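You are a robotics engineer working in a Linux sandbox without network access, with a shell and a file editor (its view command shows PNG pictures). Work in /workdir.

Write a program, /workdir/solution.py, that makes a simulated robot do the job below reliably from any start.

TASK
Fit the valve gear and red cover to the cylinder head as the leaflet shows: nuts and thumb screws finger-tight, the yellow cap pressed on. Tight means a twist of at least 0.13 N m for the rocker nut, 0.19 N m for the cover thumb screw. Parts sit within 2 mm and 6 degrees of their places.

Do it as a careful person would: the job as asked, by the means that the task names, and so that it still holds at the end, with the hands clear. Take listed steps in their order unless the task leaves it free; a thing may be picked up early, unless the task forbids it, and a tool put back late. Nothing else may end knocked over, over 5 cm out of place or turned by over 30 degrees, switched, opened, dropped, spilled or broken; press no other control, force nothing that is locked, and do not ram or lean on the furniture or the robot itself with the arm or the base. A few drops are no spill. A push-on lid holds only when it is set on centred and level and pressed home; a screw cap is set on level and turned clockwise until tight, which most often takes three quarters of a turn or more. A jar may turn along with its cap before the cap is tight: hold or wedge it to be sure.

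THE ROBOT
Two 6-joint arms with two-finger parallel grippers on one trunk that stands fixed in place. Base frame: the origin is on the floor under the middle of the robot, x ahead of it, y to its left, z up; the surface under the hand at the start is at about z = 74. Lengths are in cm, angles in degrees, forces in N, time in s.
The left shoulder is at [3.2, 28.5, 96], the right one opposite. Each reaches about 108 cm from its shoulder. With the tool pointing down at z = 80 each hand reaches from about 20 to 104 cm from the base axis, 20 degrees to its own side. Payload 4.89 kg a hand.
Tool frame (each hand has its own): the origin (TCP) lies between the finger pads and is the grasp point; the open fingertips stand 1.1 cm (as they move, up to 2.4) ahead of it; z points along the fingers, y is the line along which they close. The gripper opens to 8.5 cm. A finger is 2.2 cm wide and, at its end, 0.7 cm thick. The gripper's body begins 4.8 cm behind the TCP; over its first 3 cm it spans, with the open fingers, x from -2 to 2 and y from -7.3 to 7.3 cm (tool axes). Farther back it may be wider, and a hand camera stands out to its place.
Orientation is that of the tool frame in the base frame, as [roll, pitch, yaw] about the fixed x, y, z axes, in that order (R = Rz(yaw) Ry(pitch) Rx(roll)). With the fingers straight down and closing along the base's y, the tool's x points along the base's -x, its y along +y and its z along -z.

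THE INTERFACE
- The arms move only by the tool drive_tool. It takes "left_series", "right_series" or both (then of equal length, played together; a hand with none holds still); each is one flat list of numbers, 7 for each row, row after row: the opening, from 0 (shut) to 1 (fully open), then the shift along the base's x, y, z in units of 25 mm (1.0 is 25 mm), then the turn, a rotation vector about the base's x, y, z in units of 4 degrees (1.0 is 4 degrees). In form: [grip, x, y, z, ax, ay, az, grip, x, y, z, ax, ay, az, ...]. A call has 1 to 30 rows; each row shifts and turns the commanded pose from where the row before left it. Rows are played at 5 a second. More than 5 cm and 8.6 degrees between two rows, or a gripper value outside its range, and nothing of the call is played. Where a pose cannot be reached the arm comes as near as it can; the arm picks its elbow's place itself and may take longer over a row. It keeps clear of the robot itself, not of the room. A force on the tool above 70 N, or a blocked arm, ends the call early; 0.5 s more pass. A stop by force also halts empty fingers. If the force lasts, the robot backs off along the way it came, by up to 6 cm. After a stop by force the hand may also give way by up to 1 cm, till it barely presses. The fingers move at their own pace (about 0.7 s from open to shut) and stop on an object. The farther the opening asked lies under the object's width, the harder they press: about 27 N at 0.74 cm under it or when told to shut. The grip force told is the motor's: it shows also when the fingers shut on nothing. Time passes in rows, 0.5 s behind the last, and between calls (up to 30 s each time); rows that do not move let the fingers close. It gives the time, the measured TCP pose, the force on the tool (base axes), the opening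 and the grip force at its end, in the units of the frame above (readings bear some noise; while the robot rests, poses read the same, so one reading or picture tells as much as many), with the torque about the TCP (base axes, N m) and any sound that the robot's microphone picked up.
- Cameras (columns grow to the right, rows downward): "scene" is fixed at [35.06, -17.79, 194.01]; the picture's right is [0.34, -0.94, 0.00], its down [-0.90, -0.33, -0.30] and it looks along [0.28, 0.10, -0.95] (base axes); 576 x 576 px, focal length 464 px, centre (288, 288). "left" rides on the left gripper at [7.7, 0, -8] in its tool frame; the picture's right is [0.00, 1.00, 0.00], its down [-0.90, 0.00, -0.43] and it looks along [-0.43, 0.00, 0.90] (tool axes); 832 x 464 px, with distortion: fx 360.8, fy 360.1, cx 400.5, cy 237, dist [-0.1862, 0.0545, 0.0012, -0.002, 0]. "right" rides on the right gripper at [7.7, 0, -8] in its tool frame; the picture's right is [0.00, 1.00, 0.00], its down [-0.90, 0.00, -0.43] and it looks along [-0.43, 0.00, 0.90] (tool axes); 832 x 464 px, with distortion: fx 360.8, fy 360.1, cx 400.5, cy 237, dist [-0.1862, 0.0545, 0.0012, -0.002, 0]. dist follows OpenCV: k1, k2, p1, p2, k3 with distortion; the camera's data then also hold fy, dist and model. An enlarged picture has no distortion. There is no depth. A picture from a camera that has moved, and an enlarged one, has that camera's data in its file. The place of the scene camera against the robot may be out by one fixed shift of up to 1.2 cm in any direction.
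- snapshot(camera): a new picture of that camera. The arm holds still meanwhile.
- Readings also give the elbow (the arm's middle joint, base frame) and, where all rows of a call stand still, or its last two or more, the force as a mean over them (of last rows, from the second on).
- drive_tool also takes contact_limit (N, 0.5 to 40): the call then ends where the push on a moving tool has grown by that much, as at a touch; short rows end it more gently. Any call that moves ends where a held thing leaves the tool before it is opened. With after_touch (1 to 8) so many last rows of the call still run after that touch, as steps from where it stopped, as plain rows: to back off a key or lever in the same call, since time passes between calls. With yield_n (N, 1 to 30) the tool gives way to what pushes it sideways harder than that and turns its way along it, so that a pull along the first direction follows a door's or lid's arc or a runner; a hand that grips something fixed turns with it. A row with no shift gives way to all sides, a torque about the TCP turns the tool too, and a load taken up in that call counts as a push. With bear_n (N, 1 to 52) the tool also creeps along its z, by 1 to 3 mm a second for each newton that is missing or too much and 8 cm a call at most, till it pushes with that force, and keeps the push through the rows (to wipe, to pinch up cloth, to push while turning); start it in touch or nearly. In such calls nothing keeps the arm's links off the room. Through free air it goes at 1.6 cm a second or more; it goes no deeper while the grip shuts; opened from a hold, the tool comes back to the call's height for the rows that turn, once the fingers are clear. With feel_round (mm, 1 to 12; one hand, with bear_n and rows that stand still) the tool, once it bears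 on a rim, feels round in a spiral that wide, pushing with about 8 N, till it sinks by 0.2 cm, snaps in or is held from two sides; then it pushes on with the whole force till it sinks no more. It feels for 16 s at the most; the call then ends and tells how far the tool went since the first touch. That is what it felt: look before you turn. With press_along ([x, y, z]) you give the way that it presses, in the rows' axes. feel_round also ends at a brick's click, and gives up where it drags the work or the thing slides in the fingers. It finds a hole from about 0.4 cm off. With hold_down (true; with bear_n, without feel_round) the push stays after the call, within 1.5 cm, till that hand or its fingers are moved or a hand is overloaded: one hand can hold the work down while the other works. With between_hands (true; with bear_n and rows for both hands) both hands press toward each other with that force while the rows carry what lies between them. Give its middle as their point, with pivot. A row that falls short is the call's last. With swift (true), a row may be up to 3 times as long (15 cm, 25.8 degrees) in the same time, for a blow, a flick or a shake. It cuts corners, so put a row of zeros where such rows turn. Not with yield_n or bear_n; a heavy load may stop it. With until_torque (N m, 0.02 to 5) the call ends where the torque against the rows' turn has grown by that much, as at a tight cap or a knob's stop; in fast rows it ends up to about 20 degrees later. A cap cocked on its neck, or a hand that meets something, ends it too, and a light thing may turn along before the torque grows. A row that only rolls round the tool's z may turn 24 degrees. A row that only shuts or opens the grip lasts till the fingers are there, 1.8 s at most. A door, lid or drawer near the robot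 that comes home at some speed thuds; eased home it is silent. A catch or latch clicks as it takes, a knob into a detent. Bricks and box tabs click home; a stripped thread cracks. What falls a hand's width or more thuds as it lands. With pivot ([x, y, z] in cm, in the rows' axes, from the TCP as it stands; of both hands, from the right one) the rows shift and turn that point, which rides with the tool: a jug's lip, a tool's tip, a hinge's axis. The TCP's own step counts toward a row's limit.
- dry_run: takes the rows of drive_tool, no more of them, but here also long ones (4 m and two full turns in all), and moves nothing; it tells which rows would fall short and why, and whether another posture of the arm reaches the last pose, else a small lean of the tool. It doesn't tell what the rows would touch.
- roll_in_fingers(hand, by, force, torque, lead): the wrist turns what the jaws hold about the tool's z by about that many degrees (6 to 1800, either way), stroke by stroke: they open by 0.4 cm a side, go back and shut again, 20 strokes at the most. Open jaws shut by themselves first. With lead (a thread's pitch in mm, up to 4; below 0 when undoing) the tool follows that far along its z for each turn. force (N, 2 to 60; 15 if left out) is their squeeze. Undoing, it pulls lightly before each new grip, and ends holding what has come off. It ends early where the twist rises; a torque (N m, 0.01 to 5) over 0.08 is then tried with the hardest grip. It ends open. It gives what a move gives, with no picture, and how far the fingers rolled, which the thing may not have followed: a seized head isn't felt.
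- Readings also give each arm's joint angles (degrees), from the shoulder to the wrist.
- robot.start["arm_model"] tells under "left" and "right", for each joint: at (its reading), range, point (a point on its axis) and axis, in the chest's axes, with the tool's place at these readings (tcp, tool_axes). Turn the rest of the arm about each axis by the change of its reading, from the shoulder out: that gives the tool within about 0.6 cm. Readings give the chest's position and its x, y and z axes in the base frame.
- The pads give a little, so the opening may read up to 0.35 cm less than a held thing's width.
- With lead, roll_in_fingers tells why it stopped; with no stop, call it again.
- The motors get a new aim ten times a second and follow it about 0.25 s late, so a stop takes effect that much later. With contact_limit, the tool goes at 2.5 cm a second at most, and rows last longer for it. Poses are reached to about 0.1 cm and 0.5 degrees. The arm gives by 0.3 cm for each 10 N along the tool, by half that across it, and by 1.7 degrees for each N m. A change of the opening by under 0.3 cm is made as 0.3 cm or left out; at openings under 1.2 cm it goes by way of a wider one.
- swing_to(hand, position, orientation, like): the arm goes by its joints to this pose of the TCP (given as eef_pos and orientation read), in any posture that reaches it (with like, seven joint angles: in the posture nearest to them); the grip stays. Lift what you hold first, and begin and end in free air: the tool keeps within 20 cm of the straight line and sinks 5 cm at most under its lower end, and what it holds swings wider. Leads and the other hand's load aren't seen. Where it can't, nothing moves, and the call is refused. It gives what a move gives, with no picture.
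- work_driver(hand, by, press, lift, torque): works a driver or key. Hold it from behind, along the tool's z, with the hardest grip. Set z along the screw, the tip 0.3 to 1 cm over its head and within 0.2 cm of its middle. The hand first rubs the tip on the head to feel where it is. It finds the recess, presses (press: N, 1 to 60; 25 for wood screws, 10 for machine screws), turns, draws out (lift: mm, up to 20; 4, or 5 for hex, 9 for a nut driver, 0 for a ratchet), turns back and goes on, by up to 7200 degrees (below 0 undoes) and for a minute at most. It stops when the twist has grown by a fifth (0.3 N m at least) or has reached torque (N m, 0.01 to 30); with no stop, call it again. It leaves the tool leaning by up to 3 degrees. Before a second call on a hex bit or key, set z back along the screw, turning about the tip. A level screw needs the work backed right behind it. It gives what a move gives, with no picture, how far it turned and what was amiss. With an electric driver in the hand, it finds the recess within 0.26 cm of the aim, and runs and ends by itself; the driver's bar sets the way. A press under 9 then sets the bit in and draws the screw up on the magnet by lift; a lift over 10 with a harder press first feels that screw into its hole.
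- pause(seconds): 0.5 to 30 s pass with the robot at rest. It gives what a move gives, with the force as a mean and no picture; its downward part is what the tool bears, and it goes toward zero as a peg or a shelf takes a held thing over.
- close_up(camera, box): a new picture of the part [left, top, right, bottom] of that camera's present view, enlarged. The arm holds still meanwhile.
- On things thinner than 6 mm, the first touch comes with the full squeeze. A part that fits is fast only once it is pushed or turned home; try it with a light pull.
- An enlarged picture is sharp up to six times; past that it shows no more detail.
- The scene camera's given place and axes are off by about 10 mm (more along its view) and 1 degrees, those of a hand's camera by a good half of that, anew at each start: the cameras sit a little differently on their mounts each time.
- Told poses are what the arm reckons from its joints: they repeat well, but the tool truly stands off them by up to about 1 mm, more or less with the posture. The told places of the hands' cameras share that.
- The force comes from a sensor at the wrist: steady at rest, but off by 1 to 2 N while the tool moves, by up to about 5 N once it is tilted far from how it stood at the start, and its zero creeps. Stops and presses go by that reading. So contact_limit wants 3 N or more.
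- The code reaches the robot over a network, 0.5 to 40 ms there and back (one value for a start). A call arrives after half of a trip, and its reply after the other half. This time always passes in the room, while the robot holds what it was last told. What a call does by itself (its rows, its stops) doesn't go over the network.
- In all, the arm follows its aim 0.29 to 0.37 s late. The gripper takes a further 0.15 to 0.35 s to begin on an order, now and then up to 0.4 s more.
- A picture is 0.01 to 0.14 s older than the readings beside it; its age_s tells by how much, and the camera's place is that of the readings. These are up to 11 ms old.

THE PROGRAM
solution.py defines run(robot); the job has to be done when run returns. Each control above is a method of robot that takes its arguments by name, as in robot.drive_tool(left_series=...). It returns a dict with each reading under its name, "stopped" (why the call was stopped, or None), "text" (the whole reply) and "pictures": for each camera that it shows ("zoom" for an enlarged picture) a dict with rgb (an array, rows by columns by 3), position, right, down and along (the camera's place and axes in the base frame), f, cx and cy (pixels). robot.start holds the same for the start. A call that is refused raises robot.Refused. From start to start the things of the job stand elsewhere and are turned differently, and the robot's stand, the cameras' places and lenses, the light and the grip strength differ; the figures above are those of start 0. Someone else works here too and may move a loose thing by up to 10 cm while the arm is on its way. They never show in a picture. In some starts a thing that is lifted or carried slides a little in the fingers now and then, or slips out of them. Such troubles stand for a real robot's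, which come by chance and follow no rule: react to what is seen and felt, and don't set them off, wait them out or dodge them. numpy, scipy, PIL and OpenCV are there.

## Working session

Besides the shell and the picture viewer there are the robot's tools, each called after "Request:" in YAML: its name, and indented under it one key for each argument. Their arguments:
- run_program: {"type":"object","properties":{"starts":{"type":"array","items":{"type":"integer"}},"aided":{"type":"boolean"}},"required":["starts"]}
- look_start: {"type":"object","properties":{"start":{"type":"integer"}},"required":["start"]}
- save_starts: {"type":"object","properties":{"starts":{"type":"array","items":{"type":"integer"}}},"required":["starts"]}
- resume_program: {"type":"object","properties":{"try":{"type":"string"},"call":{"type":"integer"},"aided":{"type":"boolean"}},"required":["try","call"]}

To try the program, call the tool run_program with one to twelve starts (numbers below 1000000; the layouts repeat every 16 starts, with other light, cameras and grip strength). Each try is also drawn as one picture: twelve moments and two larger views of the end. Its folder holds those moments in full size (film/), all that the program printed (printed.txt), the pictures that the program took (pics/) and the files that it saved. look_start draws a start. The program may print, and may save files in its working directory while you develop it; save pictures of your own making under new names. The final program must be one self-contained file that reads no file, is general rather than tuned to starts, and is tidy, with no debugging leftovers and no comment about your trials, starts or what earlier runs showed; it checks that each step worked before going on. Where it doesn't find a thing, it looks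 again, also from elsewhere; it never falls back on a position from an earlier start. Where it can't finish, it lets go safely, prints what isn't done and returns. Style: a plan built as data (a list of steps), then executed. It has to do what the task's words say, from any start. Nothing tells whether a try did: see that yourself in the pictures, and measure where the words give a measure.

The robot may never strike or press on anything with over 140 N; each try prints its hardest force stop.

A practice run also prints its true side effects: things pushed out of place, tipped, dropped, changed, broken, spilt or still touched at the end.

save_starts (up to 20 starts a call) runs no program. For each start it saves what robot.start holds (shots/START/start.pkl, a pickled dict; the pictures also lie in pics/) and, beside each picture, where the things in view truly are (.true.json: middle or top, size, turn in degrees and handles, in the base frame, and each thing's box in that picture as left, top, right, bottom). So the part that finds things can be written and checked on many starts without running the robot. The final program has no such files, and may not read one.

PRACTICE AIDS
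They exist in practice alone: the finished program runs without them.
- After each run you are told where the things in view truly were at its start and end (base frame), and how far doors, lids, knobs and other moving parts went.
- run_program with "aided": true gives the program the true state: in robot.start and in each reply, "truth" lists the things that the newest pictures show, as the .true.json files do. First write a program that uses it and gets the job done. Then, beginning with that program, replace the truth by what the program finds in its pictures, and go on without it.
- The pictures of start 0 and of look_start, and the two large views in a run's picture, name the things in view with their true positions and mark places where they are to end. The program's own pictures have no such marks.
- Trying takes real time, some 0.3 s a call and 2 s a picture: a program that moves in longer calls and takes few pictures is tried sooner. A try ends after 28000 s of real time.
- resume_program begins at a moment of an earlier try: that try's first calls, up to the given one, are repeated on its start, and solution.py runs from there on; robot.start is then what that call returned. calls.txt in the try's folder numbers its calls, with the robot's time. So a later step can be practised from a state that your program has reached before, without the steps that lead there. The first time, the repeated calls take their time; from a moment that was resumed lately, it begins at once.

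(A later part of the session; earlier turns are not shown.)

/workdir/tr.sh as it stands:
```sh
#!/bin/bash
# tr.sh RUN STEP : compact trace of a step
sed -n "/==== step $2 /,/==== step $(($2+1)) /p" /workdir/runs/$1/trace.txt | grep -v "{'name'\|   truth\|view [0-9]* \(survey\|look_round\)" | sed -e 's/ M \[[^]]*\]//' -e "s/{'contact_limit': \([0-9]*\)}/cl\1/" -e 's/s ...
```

```bash
cd /workdir; for s in 111 116 118; do echo "#### $s"; ./tr.sh 032_start$s 21 | head -48 | tail -32; done
```

```text
#### 111
648 r 3 [0. 0. 1.2] -> [47.64,-15.1,93.63] [180.0,-0.1,-164.8] F [0.9,1.2,0.3] w 4.55 
649 r 7 [14.3 2.1 0. ] -> [61.98,-12.99,93.65] [180.0,0.0,-165.3] F [0.1,1.6,1.3] w 4.55 
 view 162 sight_load
 fit cap [ 61.98 -12.97 91.21] yaw -0.3 axis [0. 0. 1.] moved [-0.01 0.02 -0. ] edges 0.85
 load [-0.01 0.02 1.34] shift [0. 0.02 0. ] turn [-0. 0.1 0. ]
 view 163 sight_work
 fit cover [ 61.95 -12.92 79.77] yaw -0.3 axis [0. 0. 1.] moved [-0.01 0.04 0. ] edges 0.63
652 r 18 [ 0. 0. -3.4] cl5 -> [61.97,-12.97,90.98] [180.0,-0.1,-165.3] F [0.4,1.7,2.1] w 4.55 TOUCH16
653 r 1 [0. 0. 0.] -> [61.97,-12.98,90.98] [180.0,-0.1,-165.3] F [0.8,1.3,1.2] w 5.48 heard: snap
654 r 6 [0. 0. 5.] -> [61.96,-12.97,95.94] [180.0,-0.1,-165.3] F [0.5,1.3,0.8] w 5.48 
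655 r 1 [0. 0. 0.] -> [61.97,-12.97,95.94] [180.0,-0.1,-165.3] F [0.3,1.1,0.7] w 0.0 
656 r 25 [ 0. 0. -5.] cl5 -> [61.99,-12.98,92.83] [180.0,-0.1,-165.3] F [0.4,1.2,2.5] w 0.0 TOUCH18
657 r 15 [0. 0. 0.] {'bear_n': 32,'press_along': [0.0,0.0,-1.0]} -> [61.99,-12.97,92.81] [-179.9,0.1,-165.3] F [-5.9,-1.5,32.2] w 0.0 
658 r 8 [0. 0. 1.9] -> [62.01,-12.98,93.36] [180.0,-0.1,-165.3] F [0.6,1.4,1.1] w 0.0 
659 r 15 [0. 0. 0.] {'bear_n': 48,'press_along': [0.0,0.0,-1.0]} -> [62.0,-12.97,92.81] [-179.9,0.2,-165.3] F [-9.0,-2.8,49.3] w 0.0 
660 r 10 [0. 0. 2.5] -> [62.0,-12.97,93.12] [-180.0,-0.1,-165.3] F [1.0,1.3,1.1] w 0.0 
661 r 5 [0. 0. 4.] -> [61.96,-12.98,97.17] [-180.0,-0.1,-165.3] F [1.0,1.0,0.6] w 0.0 
662 r 1 [0. 0. 0.] -> [61.96,-12.97,97.17] [-180.0,-0.1,-165.3] F [1.0,0.9,0.8] w 8.53 
663 r 3 [0. 0. 1.3] -> [61.95,-12.99,98.47] [-180.0,-0.1,-165.3] F [1.1,1.0,0.7] w 8.53 
664 r 12 [-16.5 7.6 0. ] -> [45.52,-5.44,98.44] [179.7,-5.4,160.4] F [1.1,0.9,1.3] w 8.53 
665 r 3 [0. 0.1 0.1] -> [45.47,-5.31,98.53] [-179.8,-4.9,159.8] F [1.0,1.0,1.1] w 8.53 
667 r 17 [ -0.3 -26.5 0. ] -> [45.2,-31.83,98.56] [-179.8,-5.0,-160.2] F [0.6,1.4,1.4] w 8.53 
669 r 10 [ 19.6 -10.9 0. ] -> [64.77,-42.75,98.6] [-179.8,-9.8,-140.1] F [0.6,1.5,1.2] w 8.53 
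671 r 23 [-0.6 23.9 0. ] -> [64.18,-18.72,98.52] [-179.5,-14.7,119.6] F [1.2,0.8,1.8] w 8.53 
672 r 3 [ 0. -0.1 0.1] -> [64.14,-18.86,98.65] [-180.0,-15.1,120.3] F [1.2,0.3,1.5] w 8.53 
673 r 3 [ 0. 0. -0.4] -> [64.15,-18.86,98.24] [-180.0,-15.1,120.3] F [1.1,0.6,1.5] w 8.53 
675 r 3 [0. 0. 3.1] -> [64.18,-18.86,101.34] [-180.0,-15.1,120.3] F [1.0,0.8,1.3] w 8.53 
676 r 10 [14.2 14. 0. ] -> [78.4,-4.88,101.33] [179.8,-13.1,150.1] F [0.9,1.0,1.5] w 8.53 
678 r 16 [ 4.8 -18.8 0. ] -> [83.19,-23.62,101.38] [179.8,-16.1,-149.8] F [0.3,1.2,0.9] w 8.53 
679 r 3 [ 0. 0. -2.2] -> [83.14,-23.62,99.15] [179.8,-16.2,-149.8] F [0.9,1.3,1.5] w 8.53 
681 r 3 [0. 0. 2.] -> [83.16,-23.61,101.15] [179.8,-16.1,-149.8] F [0.8,1.3,0.9] w 8.53 
682 r 3 [-2. -0.5 2.9] -> [81.15,-24.12,104.02] [179.8,-16.1,-149.8] F [1.0,1.4,0.7] w 8.53 
#### 116
746 r 1 [0. 0. 0.] -> [48.83,-11.58,76.46] [180.0,-0.4,-165.2] F [-0.9,0.7,0.3] w 5.4 
 view 201 sight
 fit cap [ 48.88 -11.62 74. ] yaw -0.0 axis [0. 0. 1.] moved [-0. 0. 0.] edges 0.93
748 r 1 [0. 0. 0.] -> [48.83,-11.58,76.47] [180.0,-0.4,-165.2] F [-0.7,1.0,0.5] w 4.6 
749 r 3 [0. 0. 4.] -> [48.83,-11.61,80.47] [180.0,-0.4,-165.2] F [-0.8,1.1,0.1] w 4.6 
750 r 7 [ 1.11 1.55 12. ] -> [49.86,-9.98,92.41] [-180.0,-0.3,-163.7] F [-1.1,0.7,-0.4] w 4.6 
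751 r 3 [0. 0. 1.3] -> [49.9,-9.97,93.73] [-180.0,-0.2,-163.7] F [-0.3,0.3,-0.2] w 4.6 
752 r 9 [12.2 17. 0. ] -> [62.07,6.99,93.71] [-179.9,0.0,-150.1] F [-0.2,0.3,-0.3] w 4.6 
 view 202 sight_load
 fit cap [62.11 7. 91.24] yaw 14.9 axis [-0. 0. 1.] moved [-0. -0.01 -0. ] edges 0.88
 load [-0.04 -0.01 1.37] shift [ 0.01 -0.01 0. ] turn [ 0. -0.1 -0. ]
 view 203 sight_work
 fit cover [62.22 7.01 79.87] yaw -0.0 axis [0. 0. 1.] moved [ 0.08 -0.03 0. ] edges 0.59
755 r 3 [0.1 0. 0. ] -> [62.22,6.95,93.71] [-179.9,0.0,-150.1] F [-0.5,0.3,0.0] w 4.6 
756 r 17 [ 0. 0. -3.3] cl5 -> [62.17,7.05,91.84] [179.9,-0.3,-150.1] F [-3.0,0.0,1.3] w 4.6 TOUCH13
757 r 5 [0. 0. 0.] {'bear_n': 8,'press_along': [0.0,0.0,-1.0],'feel_round': 3} -> [62.05,7.0,91.02] [-180.0,0.3,-150.1] F [-2.6,0.7,2.7] w 4.6 stopped in row 5 (right han
758 r 3 [ 0. 0. -0.6] cl5 -> [62.0,7.01,90.85] [179.9,0.3,-150.1] F [-4.1,0.4,0.0] w 4.6 TOUCH3
759 r 1 [0. 0. 0.] -> [62.08,7.05,90.87] [179.9,0.3,-150.1] F [-0.4,0.3,0.5] w 5.47 
760 r 6 [0. 0. 5.] -> [62.06,7.06,95.84] [179.9,0.3,-150.1] F [-1.1,0.8,-0.2] w 5.47 
761 r 1 [0. 0. 0.] -> [62.03,7.06,95.95] [179.9,0.3,-150.1] F [-0.5,1.0,0.1] w 0.0 
762 r 25 [ 0. 0. -5.] cl5 -> [62.08,7.01,92.73] [179.9,0.3,-150.1] F [-0.6,-0.1,0.9] w 0.0 TOUCH19
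763 r 15 [0. 0. 0.] {'bear_n': 32,'press_along': [0.0,0.0,-1.0]} -> [62.08,7.02,92.71] [180.0,0.4,-150.1] F [-5.5,-3.5,32.0] w 0.0 
764 r 8 [0. 0. 1.9] -> [62.07,7.02,92.95] [179.9,0.3,-150.1] F [-1.0,0.3,0.5] w 0.0 
765 r 15 [0. 0. 0.] {'bear_n': 48,'press_along': [0.0,0.0,-1.0]} -> [62.06,7.03,92.72] [-180.0,0.5,-150.1] F [-7.3,-4.6,47.7] w 0.0 
766 r 10 [0. 0. 2.5] -> [62.08,7.01,92.82] [179.9,0.3,-150.1] F [-1.2,0.7,0.5] w 0.0 
767 r 5 [0. 0. 4.] -> [62.05,7.0,96.77] [179.9,0.3,-150.1] F [-0.5,0.5,-0.1] w 0.0 
768 r 1 [0. 0. 0.] -> [62.05,7.0,96.76] [179.9,0.3,-150.1] F [-0.6,0.5,-0.1] w 8.51 
769 r 3 [0. 0. 1.6] -> [62.03,7.01,98.38] [179.9,0.3,-150.1] F [-0.5,0.5,0.3] w 8.51 
770 r 13 [-16.3 -12.8 0. ] -> [45.8,-5.77,98.43] [-180.0,-5.1,159.8] F [-0.5,0.5,0.6] w 8.51 
772 r 17 [ -0.2 -26.3 0. ] -> [45.62,-31.98,98.38] [179.9,-5.2,-160.1] F [-0.2,1.0,0.1] w 8.51 
774 r 10 [ 19.7 -10.8 0. ] -> [65.33,-42.84,98.38] [179.9,-10.0,-139.9] F [-1.4,1.2,0.6] w 8.51 
776 r 22 [-1.3 23.5 0. ] -> [64.09,-19.32,98.41] [180.0,-15.2,120.0] F [-1.3,0.7,0.3] w 8.51 
#### 118
 view 191 sight
 fit cap [ 57.62 -52.62 74. ] yaw -0.0 axis [0. 0. 1.] moved [-0.01 0. 0. ] edges 0.96
746 r 1 [0. 0. 0.] -> [57.65,-52.65,76.48] [-179.7,-0.2,149.8] F [-1.0,0.2,0.9] w 4.56 
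747 r 3 [0. 0. 4.] -> [57.6,-52.66,80.4] [-179.7,-0.2,149.8] F [-1.1,-0.1,-0.1] w 4.56 
748 r 19 [ 2.48 25.24 12. ] -> [60.09,-27.49,92.51] [-179.7,-0.1,177.1] F [-1.3,0.2,-0.1] w 4.56 
749 r 3 [0. 0. 1.2] -> [60.02,-27.46,93.66] [-179.7,-0.1,177.1] F [-0.7,-0.2,0.0] w 4.56 
750 r 9 [ 2. 19.5 0. ] -> [62.09,-7.89,93.61] [-179.7,-0.1,-165.1] F [-1.0,-0.2,0.7] w 4.56 
751 r 3 [-0.1 -0.1 0.1] -> [62.03,-8.02,93.75] [-179.7,-0.1,-165.1] F [-1.0,0.4,0.6] w 4.56 
 view 192 sight_load
 fit cap [61.99 -8.03 91.27] yaw 44.9 axis [0. 0.01 1. ] moved [-0. 0.01 -0. ] edges 0.83
 load [0.04 0.01 1.38] shift [0. 0.01 0. ] turn [-0. -0. 0.]
 view 193 sight_work
 fit cover [61.93 -7.99 79.82] yaw -0.0 axis [0. 0. 1.] moved [-0.02 0.02 0. ] edges 0.61
754 r 18 [ 0. 0. -3.4] cl5 -> [61.99,-7.99,90.99] [-179.7,-0.1,-165.1] F [-0.5,0.2,1.7] w 4.56 TOUCH17
755 r 1 [0. 0. 0.] -> [61.99,-7.99,90.99] [-179.7,-0.1,-165.1] F [-0.5,-0.1,1.0] w 5.43 
756 r 6 [0. 0. 5.] -> [61.99,-8.04,96.04] [-179.7,-0.1,-165.1] F [-0.6,0.4,-0.2] w 5.43 
757 r 1 [0. 0. 0.] -> [61.99,-8.04,96.04] [-179.7,-0.1,-165.1] F [-0.9,0.2,-0.1] w 0.0 
758 r 25 [ 0. 0. -5.] cl5 -> [61.98,-8.03,92.83] [-179.7,-0.1,-165.1] F [-0.9,0.1,1.5] w 0.0 TOUCH18
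759 r 15 [0. 0. 0.] {'bear_n': 32,'press_along': [0.0,0.0,-1.0]} -> [61.97,-8.02,92.82] [-179.7,0.1,-165.1] F [-7.5,-3.1,32.8] w 0.0 
760 r 8 [0. 0. 1.9] -> [61.97,-8.06,93.25] [-179.7,-0.1,-165.1] F [-0.6,0.9,0.5] w 0.0 
761 r 15 [0. 0. 0.] {'bear_n': 48,'press_along': [0.0,0.0,-1.0]} -> [61.98,-8.08,92.81] [-179.7,0.2,-165.1] F [-10.2,-5.0,49.4] w 0.0 
762 r 10 [0. 0. 2.5] -> [61.95,-8.03,93.05] [-179.7,-0.2,-165.1] F [-0.7,0.2,0.3] w 0.0 
763 r 5 [0. 0. 4.] -> [61.96,-8.06,97.01] [-179.7,-0.2,-165.1] F [-1.1,0.4,-0.1] w 0.0 
764 r 1 [0. 0. 0.] -> [61.97,-8.05,97.01] [-179.7,-0.2,-165.1] F [-1.0,0.1,0.0] w 8.47 
765 r 4 [0. 0. 7.6] -> [61.96,-8.04,104.67] [-179.7,-0.2,-165.1] F [-0.8,0.8,0.3] w 8.47 
766 r 8 [-11.8 -3.9 0. ] -> [50.14,-11.96,104.65] [179.9,-15.4,-179.9] F [0.0,-0.2,0.2] w 8.47 
768 r 10 [ 0. -26. 0.] -> [50.13,-37.97,104.59] [179.9,-15.6,-179.9] F [-0.7,0.3,0.0] w 8.47 
769 r 3 [0. 0. 0.] -> [50.15,-37.93,104.66] [179.9,-14.8,-179.9] F [-0.5,0.0,0.0] w 8.47 
771 r 7 [22. 0. 0.] -> [72.16,-37.96,104.64] [179.9,-14.8,-179.9] F [-0.8,-0.4,0.2] w 8.47 
773 r 8 [ 0. 26. 0.] -> [72.14,-11.95,104.63] [180.0,-14.8,-179.9] F [-0.3,-0.6,0.6] w 8.47 
775 r 3 [0. 0. 1.9] -> [72.19,-11.97,106.55] [179.9,-14.8,-179.9] F [-0.4,-0.5,-0.2] w 8.47 
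776 r 7 [11.3 0. 0. ] -> [83.48,-11.92,106.52] [-180.0,0.1,180.0] F [-0.8,0.0,0.2] w 8.47 
```

```bash
cd /workdir && for s in 110 112 ; do echo "#### $s"; ./tr.sh 032_start$s 21 | tail -26 | head -20; done; grep -h "bear_n" runs/0{26,28,32}_start*/trace.txt | grep -v "feel_round" | grep -c snap;  grep -H "snap" runs/0{28,32}_start*/trace.txt | cut -c1-330
```

```text
#### 110
 fit cap [53.78 15.14 74. ] yaw -0.0 axis [0. 0. 1.] moved [-0.02 -0.03 0. ] edges 0.96
849 l 1 [0. 0. 0.] -> [53.84,15.14,76.44] [-180.0,0.0,164.8] F [-1.2,0.0,3.2] w 4.61 
850 l 3 [0. 0. 4.] -> [53.78,15.18,80.38] [-180.0,0.0,164.8] F [-0.4,0.1,0.3] w 4.61 
851 l 6 [ 0. 0. 12.] -> [53.79,15.18,92.35] [-180.0,0.0,164.8] F [-0.5,0.1,0.3] w 4.61 
852 l 3 [0. 0. 1.3] -> [53.77,15.18,93.67] [-180.0,0.0,164.8] F [-0.9,0.2,0.2] w 4.61 
853 l 9 [ 8.3 -18.3 0. ] -> [62.14,-3.08,93.65] [-179.7,0.1,149.8] F [-0.7,0.7,0.2] w 4.61 
 view 224 sight_load
 fit cap [62.09 -3.06 91.21] yaw -15.2 axis [0. 0.01 1. ] moved [0.01 0.01 0. ] edges 0.83
 load [0.06 0.01 1.34] shift [-0. 0.01 -0. ] turn [-0. -0. -0.]
 view 225 sight_work
 fit cover [62.01 -3.08 79.8 ] yaw -0.1 axis [0. 0. 1.] moved [-0. 0.02 0. ] edges 0.68
856 l 3 [-0.1 0. 0. ] -> [62.0,-3.09,93.64] [-179.7,0.1,149.8] F [-0.2,-0.1,0.4] w 4.61 
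857 l 17 [ 0. 0. -3.3] cl5 -> [62.03,-3.08,90.96] [-179.8,0.0,149.8] F [-0.4,0.0,1.6] w 4.61 TOUCH16
858 l 1 [0. 0. 0.] -> [62.03,-3.08,90.96] [-179.8,0.0,149.8] F [0.2,0.4,1.3] w 5.57 
859 l 6 [0. 0. 5.] -> [62.02,-3.07,95.95] [-179.8,0.0,149.8] F [0.4,-0.3,0.4] w 5.57 
860 l 1 [0. 0. 0.] -> [62.02,-3.07,95.95] [-179.8,0.0,149.8] F [0.3,-0.1,0.5] w 0.0 
861 l 25 [ 0. 0. -5.] cl5 -> [62.01,-3.08,92.86] [-179.8,0.0,149.8] F [-1.1,-0.2,2.3] w 0.0 TOUCH19
862 l 15 [0. 0. 0.] {'bear_n': 32,'press_along': [0.0,0.0,-1.0]} -> [62.02,-3.08,92.74] [-179.8,0.2,149.8] F [-5.2,3.1,31.2] w 0.0 heard: snap
863 l 8 [0. 0. 1.9] -> [62.02,-3.09,93.05] [-179.8,0.0,149.8] F [-0.3,-0.6,0.5] w 0.0 
864 l 5 [0. 0. 4.] -> [62.02,-3.1,97.05] [-179.8,0.0,149.8] F [-0.5,-0.1,0.1] w 0.0 
#### 112
 fit cap [ 56.46 -27.6 74. ] yaw 0.0 axis [0. 0. 1.] moved [-0.01 -0.01 0. ] edges 0.91
662 r 1 [0. 0. 0.] -> [56.42,-27.66,76.47] [179.9,0.2,-164.8] F [-0.1,-0.1,-0.3] w 4.55 
663 r 3 [0. 0. 4.] -> [56.43,-27.66,80.53] [180.0,0.2,-164.8] F [-0.5,0.1,-1.6] w 4.55 
664 r 7 [ 0.87 1.64 12. ] -> [57.24,-25.99,92.45] [179.6,0.1,-164.3] F [-0.1,-0.3,-1.4] w 4.55 
665 r 3 [0. 0. 1.2] -> [57.21,-25.97,93.63] [179.6,0.1,-164.3] F [-0.1,0.6,-1.5] w 4.55 
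666 r 9 [ 9.7 18. 0. ] -> [67.01,-7.97,93.68] [179.8,0.1,-164.9] F [-0.8,-0.4,-0.7] w 4.55 
 view 172 sight_load
 fit cap [67.05 -7.95 91.2 ] yaw 0.1 axis [ 0. -0. 1.] moved [-0.01 0. -0.01] edges 0.87
 load [-0.04 0. 1.38] shift [0.01 0. 0.01] turn [-0. 0.1 -0. ]
 view 173 sight_work
 fit cover [66.99 -8.03 79.8 ] yaw -0.4 axis [0. 0. 1.] moved [ 0.06 -0.07 0. ] edges 0.63
669 r 3 [-0.1 -0.1 0. ] -> [66.9,-8.07,93.68] [179.8,0.1,-164.9] F [-0.5,-0.3,-1.0] w 4.55 
670 r 18 [ 0. 0. -3.4] cl5 -> [66.93,-8.1,91.0] [179.8,0.1,-164.9] F [-0.2,-0.3,0.7] w 4.55 TOUCH16
671 r 1 [0. 0. 0.] -> [66.93,-8.1,90.99] [179.8,0.1,-164.9] F [-0.2,-0.2,-0.2] w 5.43 
672 r 6 [0. 0. 5.] -> [66.88,-8.12,96.04] [179.8,0.1,-164.9] F [-0.1,-0.5,-1.1] w 5.43 
673 r 1 [0. 0. 0.] -> [66.88,-8.12,96.03] [179.8,0.1,-164.9] F [-0.2,-0.7,-1.1] w 0.0 
674 r 25 [ 0. 0. -5.] cl5 -> [66.92,-8.09,92.86] [179.8,0.1,-164.9] F [-0.1,0.5,0.9] w 0.0 TOUCH18
675 r 15 [0. 0. 0.] {'bear_n': 32,'press_along': [0.0,0.0,-1.0]} -> [66.93,-8.09,92.73] [179.9,0.2,-164.9] F [-5.5,-2.3,30.8] w 0.0 heard: snap
676 r 8 [0. 0. 1.9] -> [66.92,-8.09,93.05] [179.8,0.1,-164.9] F [-0.7,0.3,-1.3] w 0.0 
677 r 5 [0. 0. 4.] -> [66.87,-8.1,97.1] [179.8,0.1,-164.9] F [-0.4,0.2,-0.8] w 0.0 
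16
runs/028_start100/trace.txt:626 drive r 15 [0. 0. 0.] {'bear_n': 32, 'press_along': [0.0, 0.0, -1.0]} -> [62.05, 7.08, 92.69] [-179.6, 0.2, -150.2] F [-5.5, -4.0, 31.7] M [-0.16, 0.16, 0.04] w 0.0  heard: snap t 2146.2
runs/028_start102/trace.txt:688 drive r 15 [0. 0. 0.] {'bear_n': 32, 'press_along': [0.0, 0.0, -1.0]} -> [61.95, -8.06, 92.71] [180.0, 0.2, -165.1] F [-6.6, -4.4, 33.0] M [0.01, 0.28, 0.01] w 0.0  heard: snap stops so far: 1, the hardest at 70 N t 2372.6
runs/028_start103/trace.txt:764 drive r 15 [0. 0. 0.] {'bear_n': 32, 'press_along': [0.0, 0.0, -1.0]} -> [56.95, -8.0, 92.7] [-179.9, 0.2, -165.2] F [-6.1, -4.7, 31.8] M [0.1, 0.19, 0.03] w 0.0  heard: snap t 2420.3
runs/028_start104/trace.txt:693 drive r 15 [0. 0. 0.] {'bear_n': 32, 'press_along': [0.0, 0.0, -1.0]} -> [66.94, -3.08, 92.65] [179.8, 0.3, -165.5] F [-4.9, -3.7, 32.2] M [-0.06, 0.33, 0.01] w 0.0  heard: snap t 2386.4
runs/028_start105/trace.txt:767 drive r 15 [0. 0. 0.] {'bear_n': 32, 'press_along': [0.0, 0.0, -1.0]} -> [66.91, 2.01, 92.7] [-179.9, 0.1, -150.3] F [-6.2, -3.6, 32.7] M [-0.08, 0.09, 0.01] w 0.0  heard: snap t 2391.9
runs/028_start106/trace.txt:765 drive r 15 [0. 0. 0.] {'bear_n': 32, 'press_along': [0.0, 0.0, -1.0]} -> [72.01, -7.97, 92.66] [-179.9, 0.3, -165.0] F [-4.5, -2.4, 31.9] M [-0.09, 0.36, -0.01] w 0.0  heard: snap t 2414.3
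runs/028_start107/trace.txt:1161 drive l 15 [0. 0. 0.] {'bear_n': 32, 'press_along': [0.0, 0.0, -1.0]} -> [72.02, -3.04, 92.65] [179.9, 0.2, 149.7] F [-4.7, 4.6, 31.7] M [-0.08, 0.15, 0.0] w 0.0  heard: snap t 3634.0
runs/028_start109/trace.txt:737 drive r 15 [0. 0. 0.] {'bear_n': 32, 'press_along': [0.0, 0.0, -1.0]} -> [67.12, -8.02, 92.68] [-179.9, 0.2, -165.1] F [-7.0, -2.2, 32.3] M [-0.25, 0.13, 0.02] w 0.0  heard: snap t 2442.4
runs/032_start110/trace.txt:862 drive l 15 [0. 0. 0.] {'bear_n': 32, 'press_along': [0.0, 0.0, -1.0]} -> [62.02, -3.08, 92.74] [-179.8, 0.2, 149.8] F [-5.2, 3.1, 31.2] M [0.16, 0.14, 0.0] w 0.0  heard: snap t 2570.5
runs/032_start111/trace.txt:653 drive r 1 [0. 0. 0.]  -> [61.97, -12.98, 90.98] [180.0, -0.1, -165.3] F [0.8, 1.3, 1.2] M [-0.21, 0.11, 0.02] w 5.48  heard: snap t 2194.1
runs/032_start112/trace.txt:675 drive r 15 [0. 0. 0.] {'bear_n': 32, 'press_along': [0.0, 0.0, -1.0]} -> [66.93, -8.09, 92.73] [179.9, 0.2, -164.9] F [-5.5, -2.3, 30.8] M [-0.21, 0.2, 0.02] w 0.0  heard: snap t 2213.8
runs/032_start113/trace.txt:677 drive r 15 [0. 0. 0.] {'bear_n': 32, 'press_along': [0.0, 0.0, -1.0]} -> [61.99, -8.04, 92.67] [-179.8, 0.2, -165.3] F [-6.2, -3.0, 32.0] M [-0.13, 0.28, 0.0] w 0.0  heard: snap t 2207.8
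runs/032_start114/trace.txt:742 drive r 15 [0. 0. 0.] {'bear_n': 32, 'press_along': [0.0, 0.0, -1.0]} -> [67.04, 1.91, 92.67] [-179.7, 0.2, -150.4] F [-5.1, -2.4, 31.5] M [-0.31, 0.2, 0.0] w 0.0  heard: snap t 2483.1
runs/032_start116/trace.txt:758 drive r 3 [ 0.   0.  -0.6] {'contact_limit': 5} -> [62.0, 7.01, 90.85] [179.9, 0.3, -150.1] F [-4.1, 0.4, 0.0] M [-0.07, -0.24, 0.04] w 4.6 stopped in row 3 (right hand): the force on the tool changed heard: snap t 2446.1
runs/032_start117/trace.txt:1021 drive r 15 [0. 0. 0.] {'bear_n': 32, 'press_along': [0.0, 0.0, -1.0]} -> [57.04, -7.93, 92.68] [-179.9, 0.1, -165.3] F [-6.6, -2.4, 32.0] M [-0.21, 0.11, -0.01] w 0.0  heard: snap t 3126.4
runs/032_start118/trace.txt:758 drive r 25 [ 0.  0. -5.] {'contact_limit': 5} -> [61.98, -8.03, 92.83] [-179.7, -0.1, -165.1] F [-0.9, 0.1, 1.5] M [0.03, -0.08, 0.02] w 0.0 stopped in row 18 (right hand): the force on the tool change heard: snap t 2428.4
runs/032_start119/trace.txt:814 drive r 15 [0. 0. 0.] {'bear_n': 32, 'press_along': [0.0, 0.0, -1.0]} -> [57.03, -8.09, 92.69] [-179.9, 0.1, -165.2] F [-6.1, -4.0, 31.8] M [0.03, 0.22, -0.03] w 0.0  heard: snap t 2601.5
```

```bash
cd /workdir && echo "#### 115"; ./tr.sh 032_start115 19 | grep -v "^ *\(rocker\|nut\|collar\|cap\|thumb\|pushrod\|cover\) " | head -70; echo; ./tr.sh 032_start115 19 | tail -32
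```

```text
#### 115
==== step 19 thumb screw call 562
563 r 1 [0. 0. 0.] -> [57.08,-3.03,94.7] [-180.0,-0.2,-119.8] F [-0.9,0.2,-0.3] w 3.56 
564 r 6 [0. 0. 6.] -> [57.11,-3.01,100.73] [-179.9,-0.2,-119.8] F [-1.2,-0.1,-0.6] w 3.56 
565 r 16 [-11.7 -2.7 0. ] -> [45.33,-5.67,100.77] [179.7,-4.9,160.0] F [-1.0,-0.2,-0.1] w 3.56 
566 r 3 [ 0.1 0. -2. ] -> [45.48,-5.72,98.77] [179.7,-4.9,160.0] F [-1.2,-0.5,-0.1] w 3.56 
567 r 1 [0. 0. 0.] -> [45.48,-5.71,98.67] [179.7,-4.9,160.0] F [-1.1,0.0,-0.1] w 8.5 
569 r 17 [ -0.1 -26.5 0.1] -> [45.29,-32.26,98.83] [179.8,-4.7,-160.1] F [-0.8,-0.2,-0.1] w 8.5 
571 r 10 [ 19.8 -10.7 0. ] -> [65.11,-43.01,98.82] [-179.9,-10.0,-140.0] F [-1.2,-0.9,0.1] w 8.5 
573 r 23 [-1.2 23.9 0. ] -> [63.83,-19.02,98.87] [180.0,-15.1,120.2] F [-1.6,-0.6,-0.9] w 8.5 
574 r 3 [ 0. -0.1 -0.4] -> [63.89,-19.12,98.48] [180.0,-15.1,120.2] F [-1.8,-0.5,-0.5] w 8.5 
576 r 3 [0. 0. 3.1] -> [63.88,-19.09,101.58] [180.0,-15.1,120.2] F [-1.7,-0.6,-0.7] w 8.5 
577 r 11 [14.4 13.9 0. ] -> [78.28,-5.27,101.55] [179.8,-13.0,149.9] F [-1.2,-0.8,-0.3] w 8.5 
579 r 3 [0. 0. 0.2] -> [78.28,-5.22,101.71] [179.8,-13.0,149.9] F [-1.2,-0.5,-0.6] w 8.5 
580 r 16 [ 1.8 -20.7 0. ] -> [80.06,-26.0,101.75] [-179.9,-7.8,-150.0] F [-1.4,-0.3,0.3] w 8.5 
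582 r 3 [0. 0. 3.1] -> [80.02,-25.99,104.84] [-179.9,-7.8,-150.0] F [-1.3,-0.5,-0.1] w 8.5 
583 r 9 [4.9 6.1 0. ] -> [84.97,-19.9,104.85] [179.8,4.1,-180.0] F [-1.3,-0.3,-0.5] w 8.5 
585 r 8 [ 0.4 -24. 0. ] -> [85.41,-43.91,104.81] [-180.0,0.3,-180.0] F [-0.9,-0.1,-0.6] w 8.5 
586 r 3 [ 0. 0. -0.5] -> [85.4,-43.9,104.38] [-180.0,0.3,-180.0] F [-1.2,-0.7,-0.2] w 8.5 
588 r 4 [0. 0. 5.6] -> [85.37,-43.87,109.97] [-180.0,0.3,-180.0] F [-1.2,-0.3,-0.4] w 8.5 
589 r 13 [-43.4 -12.1 0. ] -> [41.94,-55.99,109.9] [-179.8,0.1,180.0] F [-0.4,-0.3,-0.1] w 8.5 
590 l 24 [ 4.4 -49.5 0. ] -> [46.28,6.45,109.95] [179.8,-5.0,-160.2] F [0.2,-0.2,0.3] w 2.81 
591 l 5 [ 0. 0. -11.8] -> [46.31,6.49,98.17] [179.8,-5.0,-160.2] F [0.0,-0.1,0.3] w 2.81 
592 l 1 [0. 0. 0.] -> [46.3,6.49,98.18] [179.8,-5.0,-160.2] F [0.1,-0.2,0.4] w 8.53 
594 l 17 [ 0.3 25.7 0. ] -> [46.55,32.14,98.19] [179.5,-5.1,160.0] F [-0.4,-0.3,0.4] w 8.53 
596 l 10 [19.6 10.5 0. ] -> [66.22,42.61,98.18] [179.8,-10.4,140.0] F [0.2,-0.2,0.1] w 8.53 
598 l 22 [ -2.2 -22.4 0. ] -> [63.96,20.17,98.2] [179.8,-15.1,-120.0] F [-0.7,0.2,0.1] w 8.53 
599 l 3 [ 0.1 0. -0.2] -> [64.04,20.25,98.0] [179.8,-15.1,-120.0] F [-0.7,0.2,0.4] w 8.53 
601 l 3 [0. 0. 2.9] -> [64.11,20.17,100.89] [179.8,-15.1,-120.0] F [-0.8,0.0,0.6] w 8.53 
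602 l 11 [ 14.9 -14.1 0. ] -> [79.05,6.04,100.85] [179.9,-13.2,-150.0] F [0.0,0.0,0.2] w 8.53 
604 l 16 [ 3.9 18.6 0. ] -> [82.98,24.69,100.85] [179.8,-12.1,150.0] F [0.2,-0.5,0.1] w 8.53 
605 l 3 [ 0. 0. -0.9] -> [82.89,24.75,99.96] [179.8,-12.1,150.0] F [0.4,-0.2,0.2] w 8.53 
607 l 3 [0. 0. 4.5] -> [82.94,24.76,104.45] [179.8,-12.1,150.0] F [-0.2,0.1,-0.2] w 8.53 
608 l 8 [ 3.2 -4.5 0.1] -> [86.13,20.18,104.59] [179.6,3.9,179.9] F [-0.8,-0.2,0.4] w 8.53 
610 l 8 [ 0.5 24.1 0. ] -> [86.64,44.34,104.66] [179.5,0.1,179.8] F [-0.4,-0.2,0.2] w 8.53 
611 l 3 [-0.1 0. -0.8] -> [86.48,44.34,103.83] [179.5,0.1,179.8] F [-0.5,-0.2,0.4] w 8.53 
 stock 
613 r 1 [0. 0. 0.] -> [41.94,-55.99,109.91] [-179.8,0.1,180.0] F [-1.5,-0.2,-0.3] w 3.6 
614 l 4 [0. 0. 6.2] -> [86.48,44.35,110.03] [179.8,-0.2,179.8] F [-0.3,-0.2,0.6] w 8.53 
615 l 13 [-44.5 11.6 0. ] -> [41.94,55.83,109.97] [179.6,-0.1,180.0] F [-0.4,-0.1,0.4] w 8.53 
616 l 3 [0.1 0.2 0. ] -> [42.05,56.06,109.99] [179.6,-0.2,180.0] F [-0.2,-0.6,0.4] w 8.53 
617 r 30 [-3.79 58.32 0. ] -> [37.98,2.24,109.95] [-170.8,-34.2,-44.3] F [-1.3,0.1,0.4] w 3.6 
618 r 6 [-0.51 7.78 0. ] -> [37.5,9.97,109.96] [180.0,-40.0,-28.3] F [-1.4,0.3,0.1] w 3.6 
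619 r 3 [0.1 0.1 0. ] -> [37.59,10.02,109.99] [-180.0,-39.9,-28.3] F [-1.1,0.2,0.5] w 3.6 
620 r 28 [ 0. 0.1 -25.2] cl10 -> [37.62,10.05,84.77] [-180.0,-39.9,-28.3] F [-0.9,0.1,0.5] w 3.6 
 view 166 sight
 fit thumb screw [46.06 5.48 74.25] yaw 151.7 axis [-0.87 0.47 0.14] moved [0.05 0.06 0. ] edges 0.70
622 r 14 [-0.1 0. -5.5] cl8 -> [37.51,10.11,79.22] [-180.0,-39.9,-28.3] F [-1.4,0.0,0.6] w 3.6 
 view 167 sight
 fit thumb screw [46.08 5.51 74.25] yaw 151.7 axis [-0.87 0.47 0.14] moved [0.05 0.04 0. ] edges 0.69
624 r 9 [ 0. 0. -2.5] cl5 -> [37.54,10.09,76.74] [-180.0,-39.9,-28.3] F [-0.9,0.1,0.7] w 3.6 
625 r 1 [0. 0. 0.] -> [37.53,10.09,76.73] [-180.0,-39.9,-28.3] F [-1.1,0.2,0.8] w 3.6 
 view 168 sight
 fit thumb screw [46.09 5.5 74.25] yaw 151.7 axis [-0.87 0.47 0.14] moved [0.04 0.03 0. ] edges 0.65
627 r 1 [0. 0. 0.] -> [37.53,10.09,76.73] [-180.0,-39.9,-28.3] F [-1.2,0.2,0.6] w 2.63 
628 r 3 [0. 0. 4.] -> [37.51,10.07,80.67] [-180.0,-39.9,-28.3] F [-1.1,0.3,0.1] w 2.63 
629 r 10 [ 0.71 -0.88 18. ] -> [38.17,9.19,98.75] [-174.4,-39.3,-35.9] F [-1.5,0.0,-0.1] w 2.63 
630 r 30 [ 0. 0. -6.] cl5 -> [38.2,9.21,92.71] [-174.4,-39.3,-35.8] F [-1.1,0.4,0.5] w 2.63 
631 r 30 [ 0. 0. -6.] cl5 -> [38.22,9.22,86.65] [-174.4,-39.3,-35.9] F [-1.4,0.7,0.9] w 2.63 
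632 r 30 [ 0. 0. -6.] cl5 -> [38.2,9.22,80.68] [-174.4,-39.3,-35.8] F [-1.2,0.7,0.5] w 2.63 
633 r 30 [ 0. 0. -6.] cl5 -> [38.19,9.23,76.75] [-174.3,-39.7,-35.9] F [-1.3,0.5,1.7] w 2.63 TOUCH23
634 r 1 [0. 0. 0.] -> [38.19,9.22,76.75] [-174.1,-39.2,-36.1] F [-1.4,0.2,0.8] w 3.53 
635 r 6 [0. 0. 5.] -> [38.18,9.16,81.77] [-174.1,-39.2,-36.1] F [-1.3,0.3,0.3] w 3.53 
636 r 9 [ 0. 0. 28.2] -> [38.16,9.19,109.97] [-174.1,-39.2,-36.1] F [-1.2,0.3,0.7] w 3.53 
637 r 30 [ 3.45 -59.27 0. ] -> [41.78,-50.23,109.97] [-178.1,3.1,-168.7] F [-1.6,0.1,-0.1] w 3.53 
638 r 5 [ 0.35 -5.93 0. ] -> [42.14,-56.16,109.93] [179.9,0.3,-179.8] F [-1.6,0.2,0.0] w 3.53 
639 r 3 [-0.1 0.2 0.1] -> [42.11,-55.95,110.05] [179.9,0.3,-179.8] F [-1.5,-0.2,0.3] w 3.53 

 thumb screw [44.91 30.3 75.47] [ 0.88 -0.46 0.14] 1.14 
 thumb screw [38.58 9.6 75.47] [-0.87 0.47 0.14] 1.11
613 r 1 [0. 0. 0.] -> [41.94,-55.99,109.91] [-179.8,0.1,180.0] F [-1.5,-0.2,-0.3] w 3.6 
614 l 4 [0. 0. 6.2] -> [86.48,44.35,110.03] [179.8,-0.2,179.8] F [-0.3,-0.2,0.6] w 8.53 
615 l 13 [-44.5 11.6 0. ] -> [41.94,55.83,109.97] [179.6,-0.1,180.0] F [-0.4,-0.1,0.4] w 8.53 
616 l 3 [0.1 0.2 0. ] -> [42.05,56.06,109.99] [179.6,-0.2,180.0] F [-0.2,-0.6,0.4] w 8.53 
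617 r 30 [-3.79 58.32 0. ] -> [37.98,2.24,109.95] [-170.8,-34.2,-44.3] F [-1.3,0.1,0.4] w 3.6 
618 r 6 [-0.51 7.78 0. ] -> [37.5,9.97,109.96] [180.0,-40.0,-28.3] F [-1.4,0.3,0.1] w 3.6 
619 r 3 [0.1 0.1 0. ] -> [37.59,10.02,109.99] [-180.0,-39.9,-28.3] F [-1.1,0.2,0.5] w 3.6 
620 r 28 [ 0. 0.1 -25.2] cl10 -> [37.62,10.05,84.77] [-180.0,-39.9,-28.3] F [-0.9,0.1,0.5] w 3.6 
 view 166 sight
 fit thumb screw [46.06 5.48 74.25] yaw 151.7 axis [-0.87 0.47 0.14] moved [0.05 0.06 0. ] edges 0.70
622 r 14 [-0.1 0. -5.5] cl8 -> [37.51,10.11,79.22] [-180.0,-39.9,-28.3] F [-1.4,0.0,0.6] w 3.6 
 view 167 sight
 fit thumb screw [46.08 5.51 74.25] yaw 151.7 axis [-0.87 0.47 0.14] moved [0.05 0.04 0. ] edges 0.69
624 r 9 [ 0. 0. -2.5] cl5 -> [37.54,10.09,76.74] [-180.0,-39.9,-28.3] F [-0.9,0.1,0.7] w 3.6 
625 r 1 [0. 0. 0.] -> [37.53,10.09,76.73] [-180.0,-39.9,-28.3] F [-1.1,0.2,0.8] w 3.6 
 view 168 sight
 fit thumb screw [46.09 5.5 74.25] yaw 151.7 axis [-0.87 0.47 0.14] moved [0.04 0.03 0. ] edges 0.65
627 r 1 [0. 0. 0.] -> [37.53,10.09,76.73] [-180.0,-39.9,-28.3] F [-1.2,0.2,0.6] w 2.63 
628 r 3 [0. 0. 4.] -> [37.51,10.07,80.67] [-180.0,-39.9,-28.3] F [-1.1,0.3,0.1] w 2.63 
629 r 10 [ 0.71 -0.88 18. ] -> [38.17,9.19,98.75] [-174.4,-39.3,-35.9] F [-1.5,0.0,-0.1] w 2.63 
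630 r 30 [ 0. 0. -6.] cl5 -> [38.2,9.21,92.71] [-174.4,-39.3,-35.8] F [-1.1,0.4,0.5] w 2.63 
631 r 30 [ 0. 0. -6.] cl5 -> [38.22,9.22,86.65] [-174.4,-39.3,-35.9] F [-1.4,0.7,0.9] w 2.63 
632 r 30 [ 0. 0. -6.] cl5 -> [38.2,9.22,80.68] [-174.4,-39.3,-35.8] F [-1.2,0.7,0.5] w 2.63 
633 r 30 [ 0. 0. -6.] cl5 -> [38.19,9.23,76.75] [-174.3,-39.7,-35.9] F [-1.3,0.5,1.7] w 2.63 TOUCH23
634 r 1 [0. 0. 0.] -> [38.19,9.22,76.75] [-174.1,-39.2,-36.1] F [-1.4,0.2,0.8] w 3.53 
635 r 6 [0. 0. 5.] -> [38.18,9.16,81.77] [-174.1,-39.2,-36.1] F [-1.3,0.3,0.3] w 3.53 
636 r 9 [ 0. 0. 28.2] -> [38.16,9.19,109.97] [-174.1,-39.2,-36.1] F [-1.2,0.3,0.7] w 3.53 
637 r 30 [ 3.45 -59.27 0. ] -> [41.78,-50.23,109.97] [-178.1,3.1,-168.7] F [-1.6,0.1,-0.1] w 3.53 
638 r 5 [ 0.35 -5.93 0. ] -> [42.14,-56.16,109.93] [179.9,0.3,-179.8] F [-1.6,0.2,0.0] w 3.53 
639 r 3 [-0.1 0.2 0.1] -> [42.11,-55.95,110.05] [179.9,0.3,-179.8] F [-1.5,-0.2,0.3] w 3.53 
```

```bash
cd /workdir && echo "#### 117"; ./tr.sh 032_start117 19 | grep -v "^ *\(rocker\|nut\|collar\|cap\|thumb\|pushrod\|cover\) " | head -50;  grep -n "fell short\|short" runs/032_start117/trace.txt | cut -c1-300 | head
```

```text
#### 117
==== step 19 thumb screw call 670
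671 l 1 [0. 0. 0.] -> [41.99,56.07,110.05] [-179.8,0.0,179.9] F [-0.8,0.3,0.9] w 3.64 
672 r 6 [ 0. 0. 15.3] -> [56.93,-8.02,110.0] [180.0,-0.1,-135.3] F [-0.6,0.6,-0.2] w 4.24 
673 r 14 [-14.9 -48. 0. ] -> [42.05,-56.0,109.99] [180.0,0.3,-179.8] F [-0.9,0.6,0.2] w 4.24 
674 l 30 [ -3.66 -60.07 0. ] -> [38.43,-3.95,110.04] [162.6,-24.1,37.9] F [-1.2,-1.1,1.0] w 3.64 
675 l 13 [ -1.34 -22.03 0. ] -> [37.19,-23.8,110.07] [177.9,-39.0,3.4] F [-0.6,-1.0,1.4] w 3.64 
676 l 30 [12.38 33.66 0. ] -> [49.5,9.79,110.0] [-177.7,-12.0,168.4] F [-0.3,-0.2,-0.2] w 3.64 
677 l 4 [0.83 2.24 0. ] -> [50.33,12.05,110.03] [179.9,-15.0,-179.7] F [-0.3,-0.2,0.5] w 3.64 
678 l 4 [ 0. 0.1 -6.1] -> [50.27,12.16,104.01] [179.9,-15.0,-179.7] F [0.4,1.0,0.3] w 3.64 
679 l 1 [0. 0. 0.] -> [50.29,12.17,103.91] [179.9,-15.0,-179.7] F [-0.2,0.8,0.2] w 8.52 
681 l 10 [ 0.1 25.9 0. ] -> [50.4,38.05,103.94] [179.9,-14.9,-179.6] F [-0.1,0.6,0.2] w 8.52 
683 l 7 [22. 0.1 0. ] -> [72.4,38.16,103.89] [179.8,-15.1,-179.6] F [-0.5,0.9,-0.2] w 8.52 
685 l 8 [ 0. -26.1 0.1] -> [72.37,12.02,104.08] [179.9,-15.1,-179.9] F [-0.8,1.7,-0.1] w 8.52 
686 l 3 [ 0. 0.1 -0.1] -> [72.42,12.11,103.99] [179.9,-15.1,-179.9] F [-0.7,1.5,0.8] w 8.52 
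688 l 3 [0. 0. 2.] -> [72.42,12.09,105.93] [179.9,-15.1,-179.9] F [0.2,1.0,0.7] w 8.52 
689 l 7 [11.5 0. 0. ] -> [83.94,12.16,105.93] [-179.9,0.0,-179.9] F [-0.2,0.5,0.2] w 8.52 
691 l 8 [ 2.4 26. 0. ] -> [86.32,38.18,105.96] [180.0,-4.1,180.0] F [-0.8,0.0,-0.6] w 8.52 
692 l 3 [ 0. -0.1 -0.8] -> [86.31,38.05,105.14] [180.0,-4.1,180.0] F [-0.8,0.8,1.0] w 8.52 
694 l 4 [0. 0. 4.9] -> [86.35,38.06,110.06] [180.0,-4.1,180.0] F [-0.6,0.8,0.2] w 8.52 
695 l 13 [-44.3 17.9 -0.1] -> [42.01,55.91,109.92] [-179.9,0.0,179.9] F [-0.4,-0.5,0.5] w 8.52 
696 r 18 [ 8.2 43.6 0. ] -> [50.22,-12.35,109.93] [-179.9,-15.0,-179.9] F [-0.6,1.6,1.0] w 4.24 
697 r 4 [ 0. -0.1 -5.9] -> [50.21,-12.45,104.07] [-179.9,-15.0,-179.9] F [-0.8,1.9,1.4] w 4.24 
698 r 1 [0. 0. 0.] -> [50.2,-12.45,104.07] [-179.9,-15.0,-179.9] F [-1.0,1.8,1.4] w 8.52 
700 r 10 [ 0. -26. 0.] -> [50.2,-38.43,104.02] [-179.8,-15.0,180.0] F [-1.1,2.0,1.0] w 8.52 
702 r 7 [22. 0. 0.1] -> [72.25,-38.44,104.11] [-179.9,-14.9,-179.8] F [-0.7,2.0,0.8] w 8.52 
704 r 8 [ 0. 26. 0.] -> [72.23,-12.45,104.18] [-179.8,-14.9,-179.8] F [-1.1,1.7,1.2] w 8.52 
706 r 3 [0. 0. 1.9] -> [72.26,-12.45,106.05] [-179.9,-14.9,-179.8] F [-1.0,2.0,0.5] w 8.52 
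707 r 7 [11.5 0. 0. ] -> [83.74,-12.48,106.07] [-179.9,0.0,-179.8] F [-0.9,0.7,0.3] w 8.52 
709 r 8 [ 2.5 -25.9 0. ] -> [86.25,-38.43,106.06] [180.0,-3.8,-179.7] F [-0.7,0.9,0.3] w 8.52 
710 r 3 [ 0. 0. -0.8] -> [86.24,-38.42,105.22] [180.0,-3.8,-179.7] F [-0.9,0.9,0.7] w 8.52 
 stock 
712 l 1 [0. 0. 0.] -> [42.01,55.95,109.92] [-179.9,-0.1,-180.0] F [-0.9,0.6,0.7] w 3.64 
713 r 4 [0. 0. 4.8] -> [86.27,-38.39,110.06] [180.0,-3.8,-179.7] F [-0.4,1.1,0.5] w 8.52 
714 r 13 [-44.3 -17.6 -0.1] -> [41.96,-55.92,109.95] [-179.9,0.0,-179.8] F [-0.4,0.6,0.5] w 8.52 
715 l 30 [ -3.66 -60. 0. ] -> [38.33,-4.08,109.95] [162.0,-24.0,37.6] F [-1.0,-1.6,0.1] w 3.64 
716 l 13 [ -1.34 -22. 0. ] -> [37.15,-24.11,109.97] [177.9,-39.0,2.6] F [-1.2,-1.8,1.2] w 3.64 
717 l 30 [ 9.1 30.3 0. ] -> [46.17,6.16,109.96] [179.9,-5.2,-159.9] F [-0.5,0.3,0.4] w 3.64 
718 l 2 [0. 0. 0.] -> [46.17,6.18,109.97] [179.8,-5.4,-159.9] F [-0.4,-0.2,0.2] w 3.64 
719 l 5 [ 0.1 0. -11.6] -> [46.27,6.13,98.35] [179.8,-5.4,-159.9] F [-1.0,0.3,0.7] w 3.64 
720 l 1 [0. 0. 0.] -> [46.26,6.13,98.35] [179.8,-5.4,-159.9] F [-0.8,0.5,0.3] w 8.52 
722 l 17 [ 0. 25.8 0. ] -> [46.25,31.94,98.32] [179.6,-5.2,160.1] F [-0.9,0.3,0.2] w 8.52 
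724 l 10 [19.6 10.6 0. ] -> [65.86,42.54,98.31] [179.9,-10.2,140.0] F [-1.3,-0.2,1.0] w 8.52 
726 l 22 [ -1.7 -22.6 0. ] -> [64.15,19.97,98.3] [179.7,-15.2,-120.1] F [0.1,1.6,0.7] w 8.52 
727 l 3 [ 0. 0. -0.3] -> [64.18,19.98,98.0] [179.7,-15.2,-120.1] F [-0.8,1.1,0.9] w 8.52 
729 l 3 [0. 0. 3.1] -> [64.14,19.99,101.11] [179.7,-15.2,-120.1] F [0.2,1.0,0.4] w 8.52 
730 l 11 [ 14.8 -14.2 0. ] -> [78.93,5.72,101.13] [179.9,-13.1,-149.9] F [-1.1,1.8,1.0] w 8.52 
732 l 16 [ 3.8 18.8 0. ] -> [82.65,24.47,101.17] [179.8,-12.2,150.0] F [-1.4,-0.1,0.3] w 8.52 
733 l 3 [ 0.1 0.1 -1. ] -> [82.78,24.54,100.19] [179.8,-12.2,150.0] F [-1.2,0.4,1.4] w 8.52 
735 l 3 [0. 0. 4.5] -> [82.73,24.56,104.61] [179.8,-12.2,150.1] F [-0.7,0.3,-0.5] w 8.52 
736 l 8 [ 3.3 -4.4 0.1] -> [86.1,20.21,104.79] [179.8,3.9,179.9] F [-0.8,0.5,0.4] w 8.52 
```

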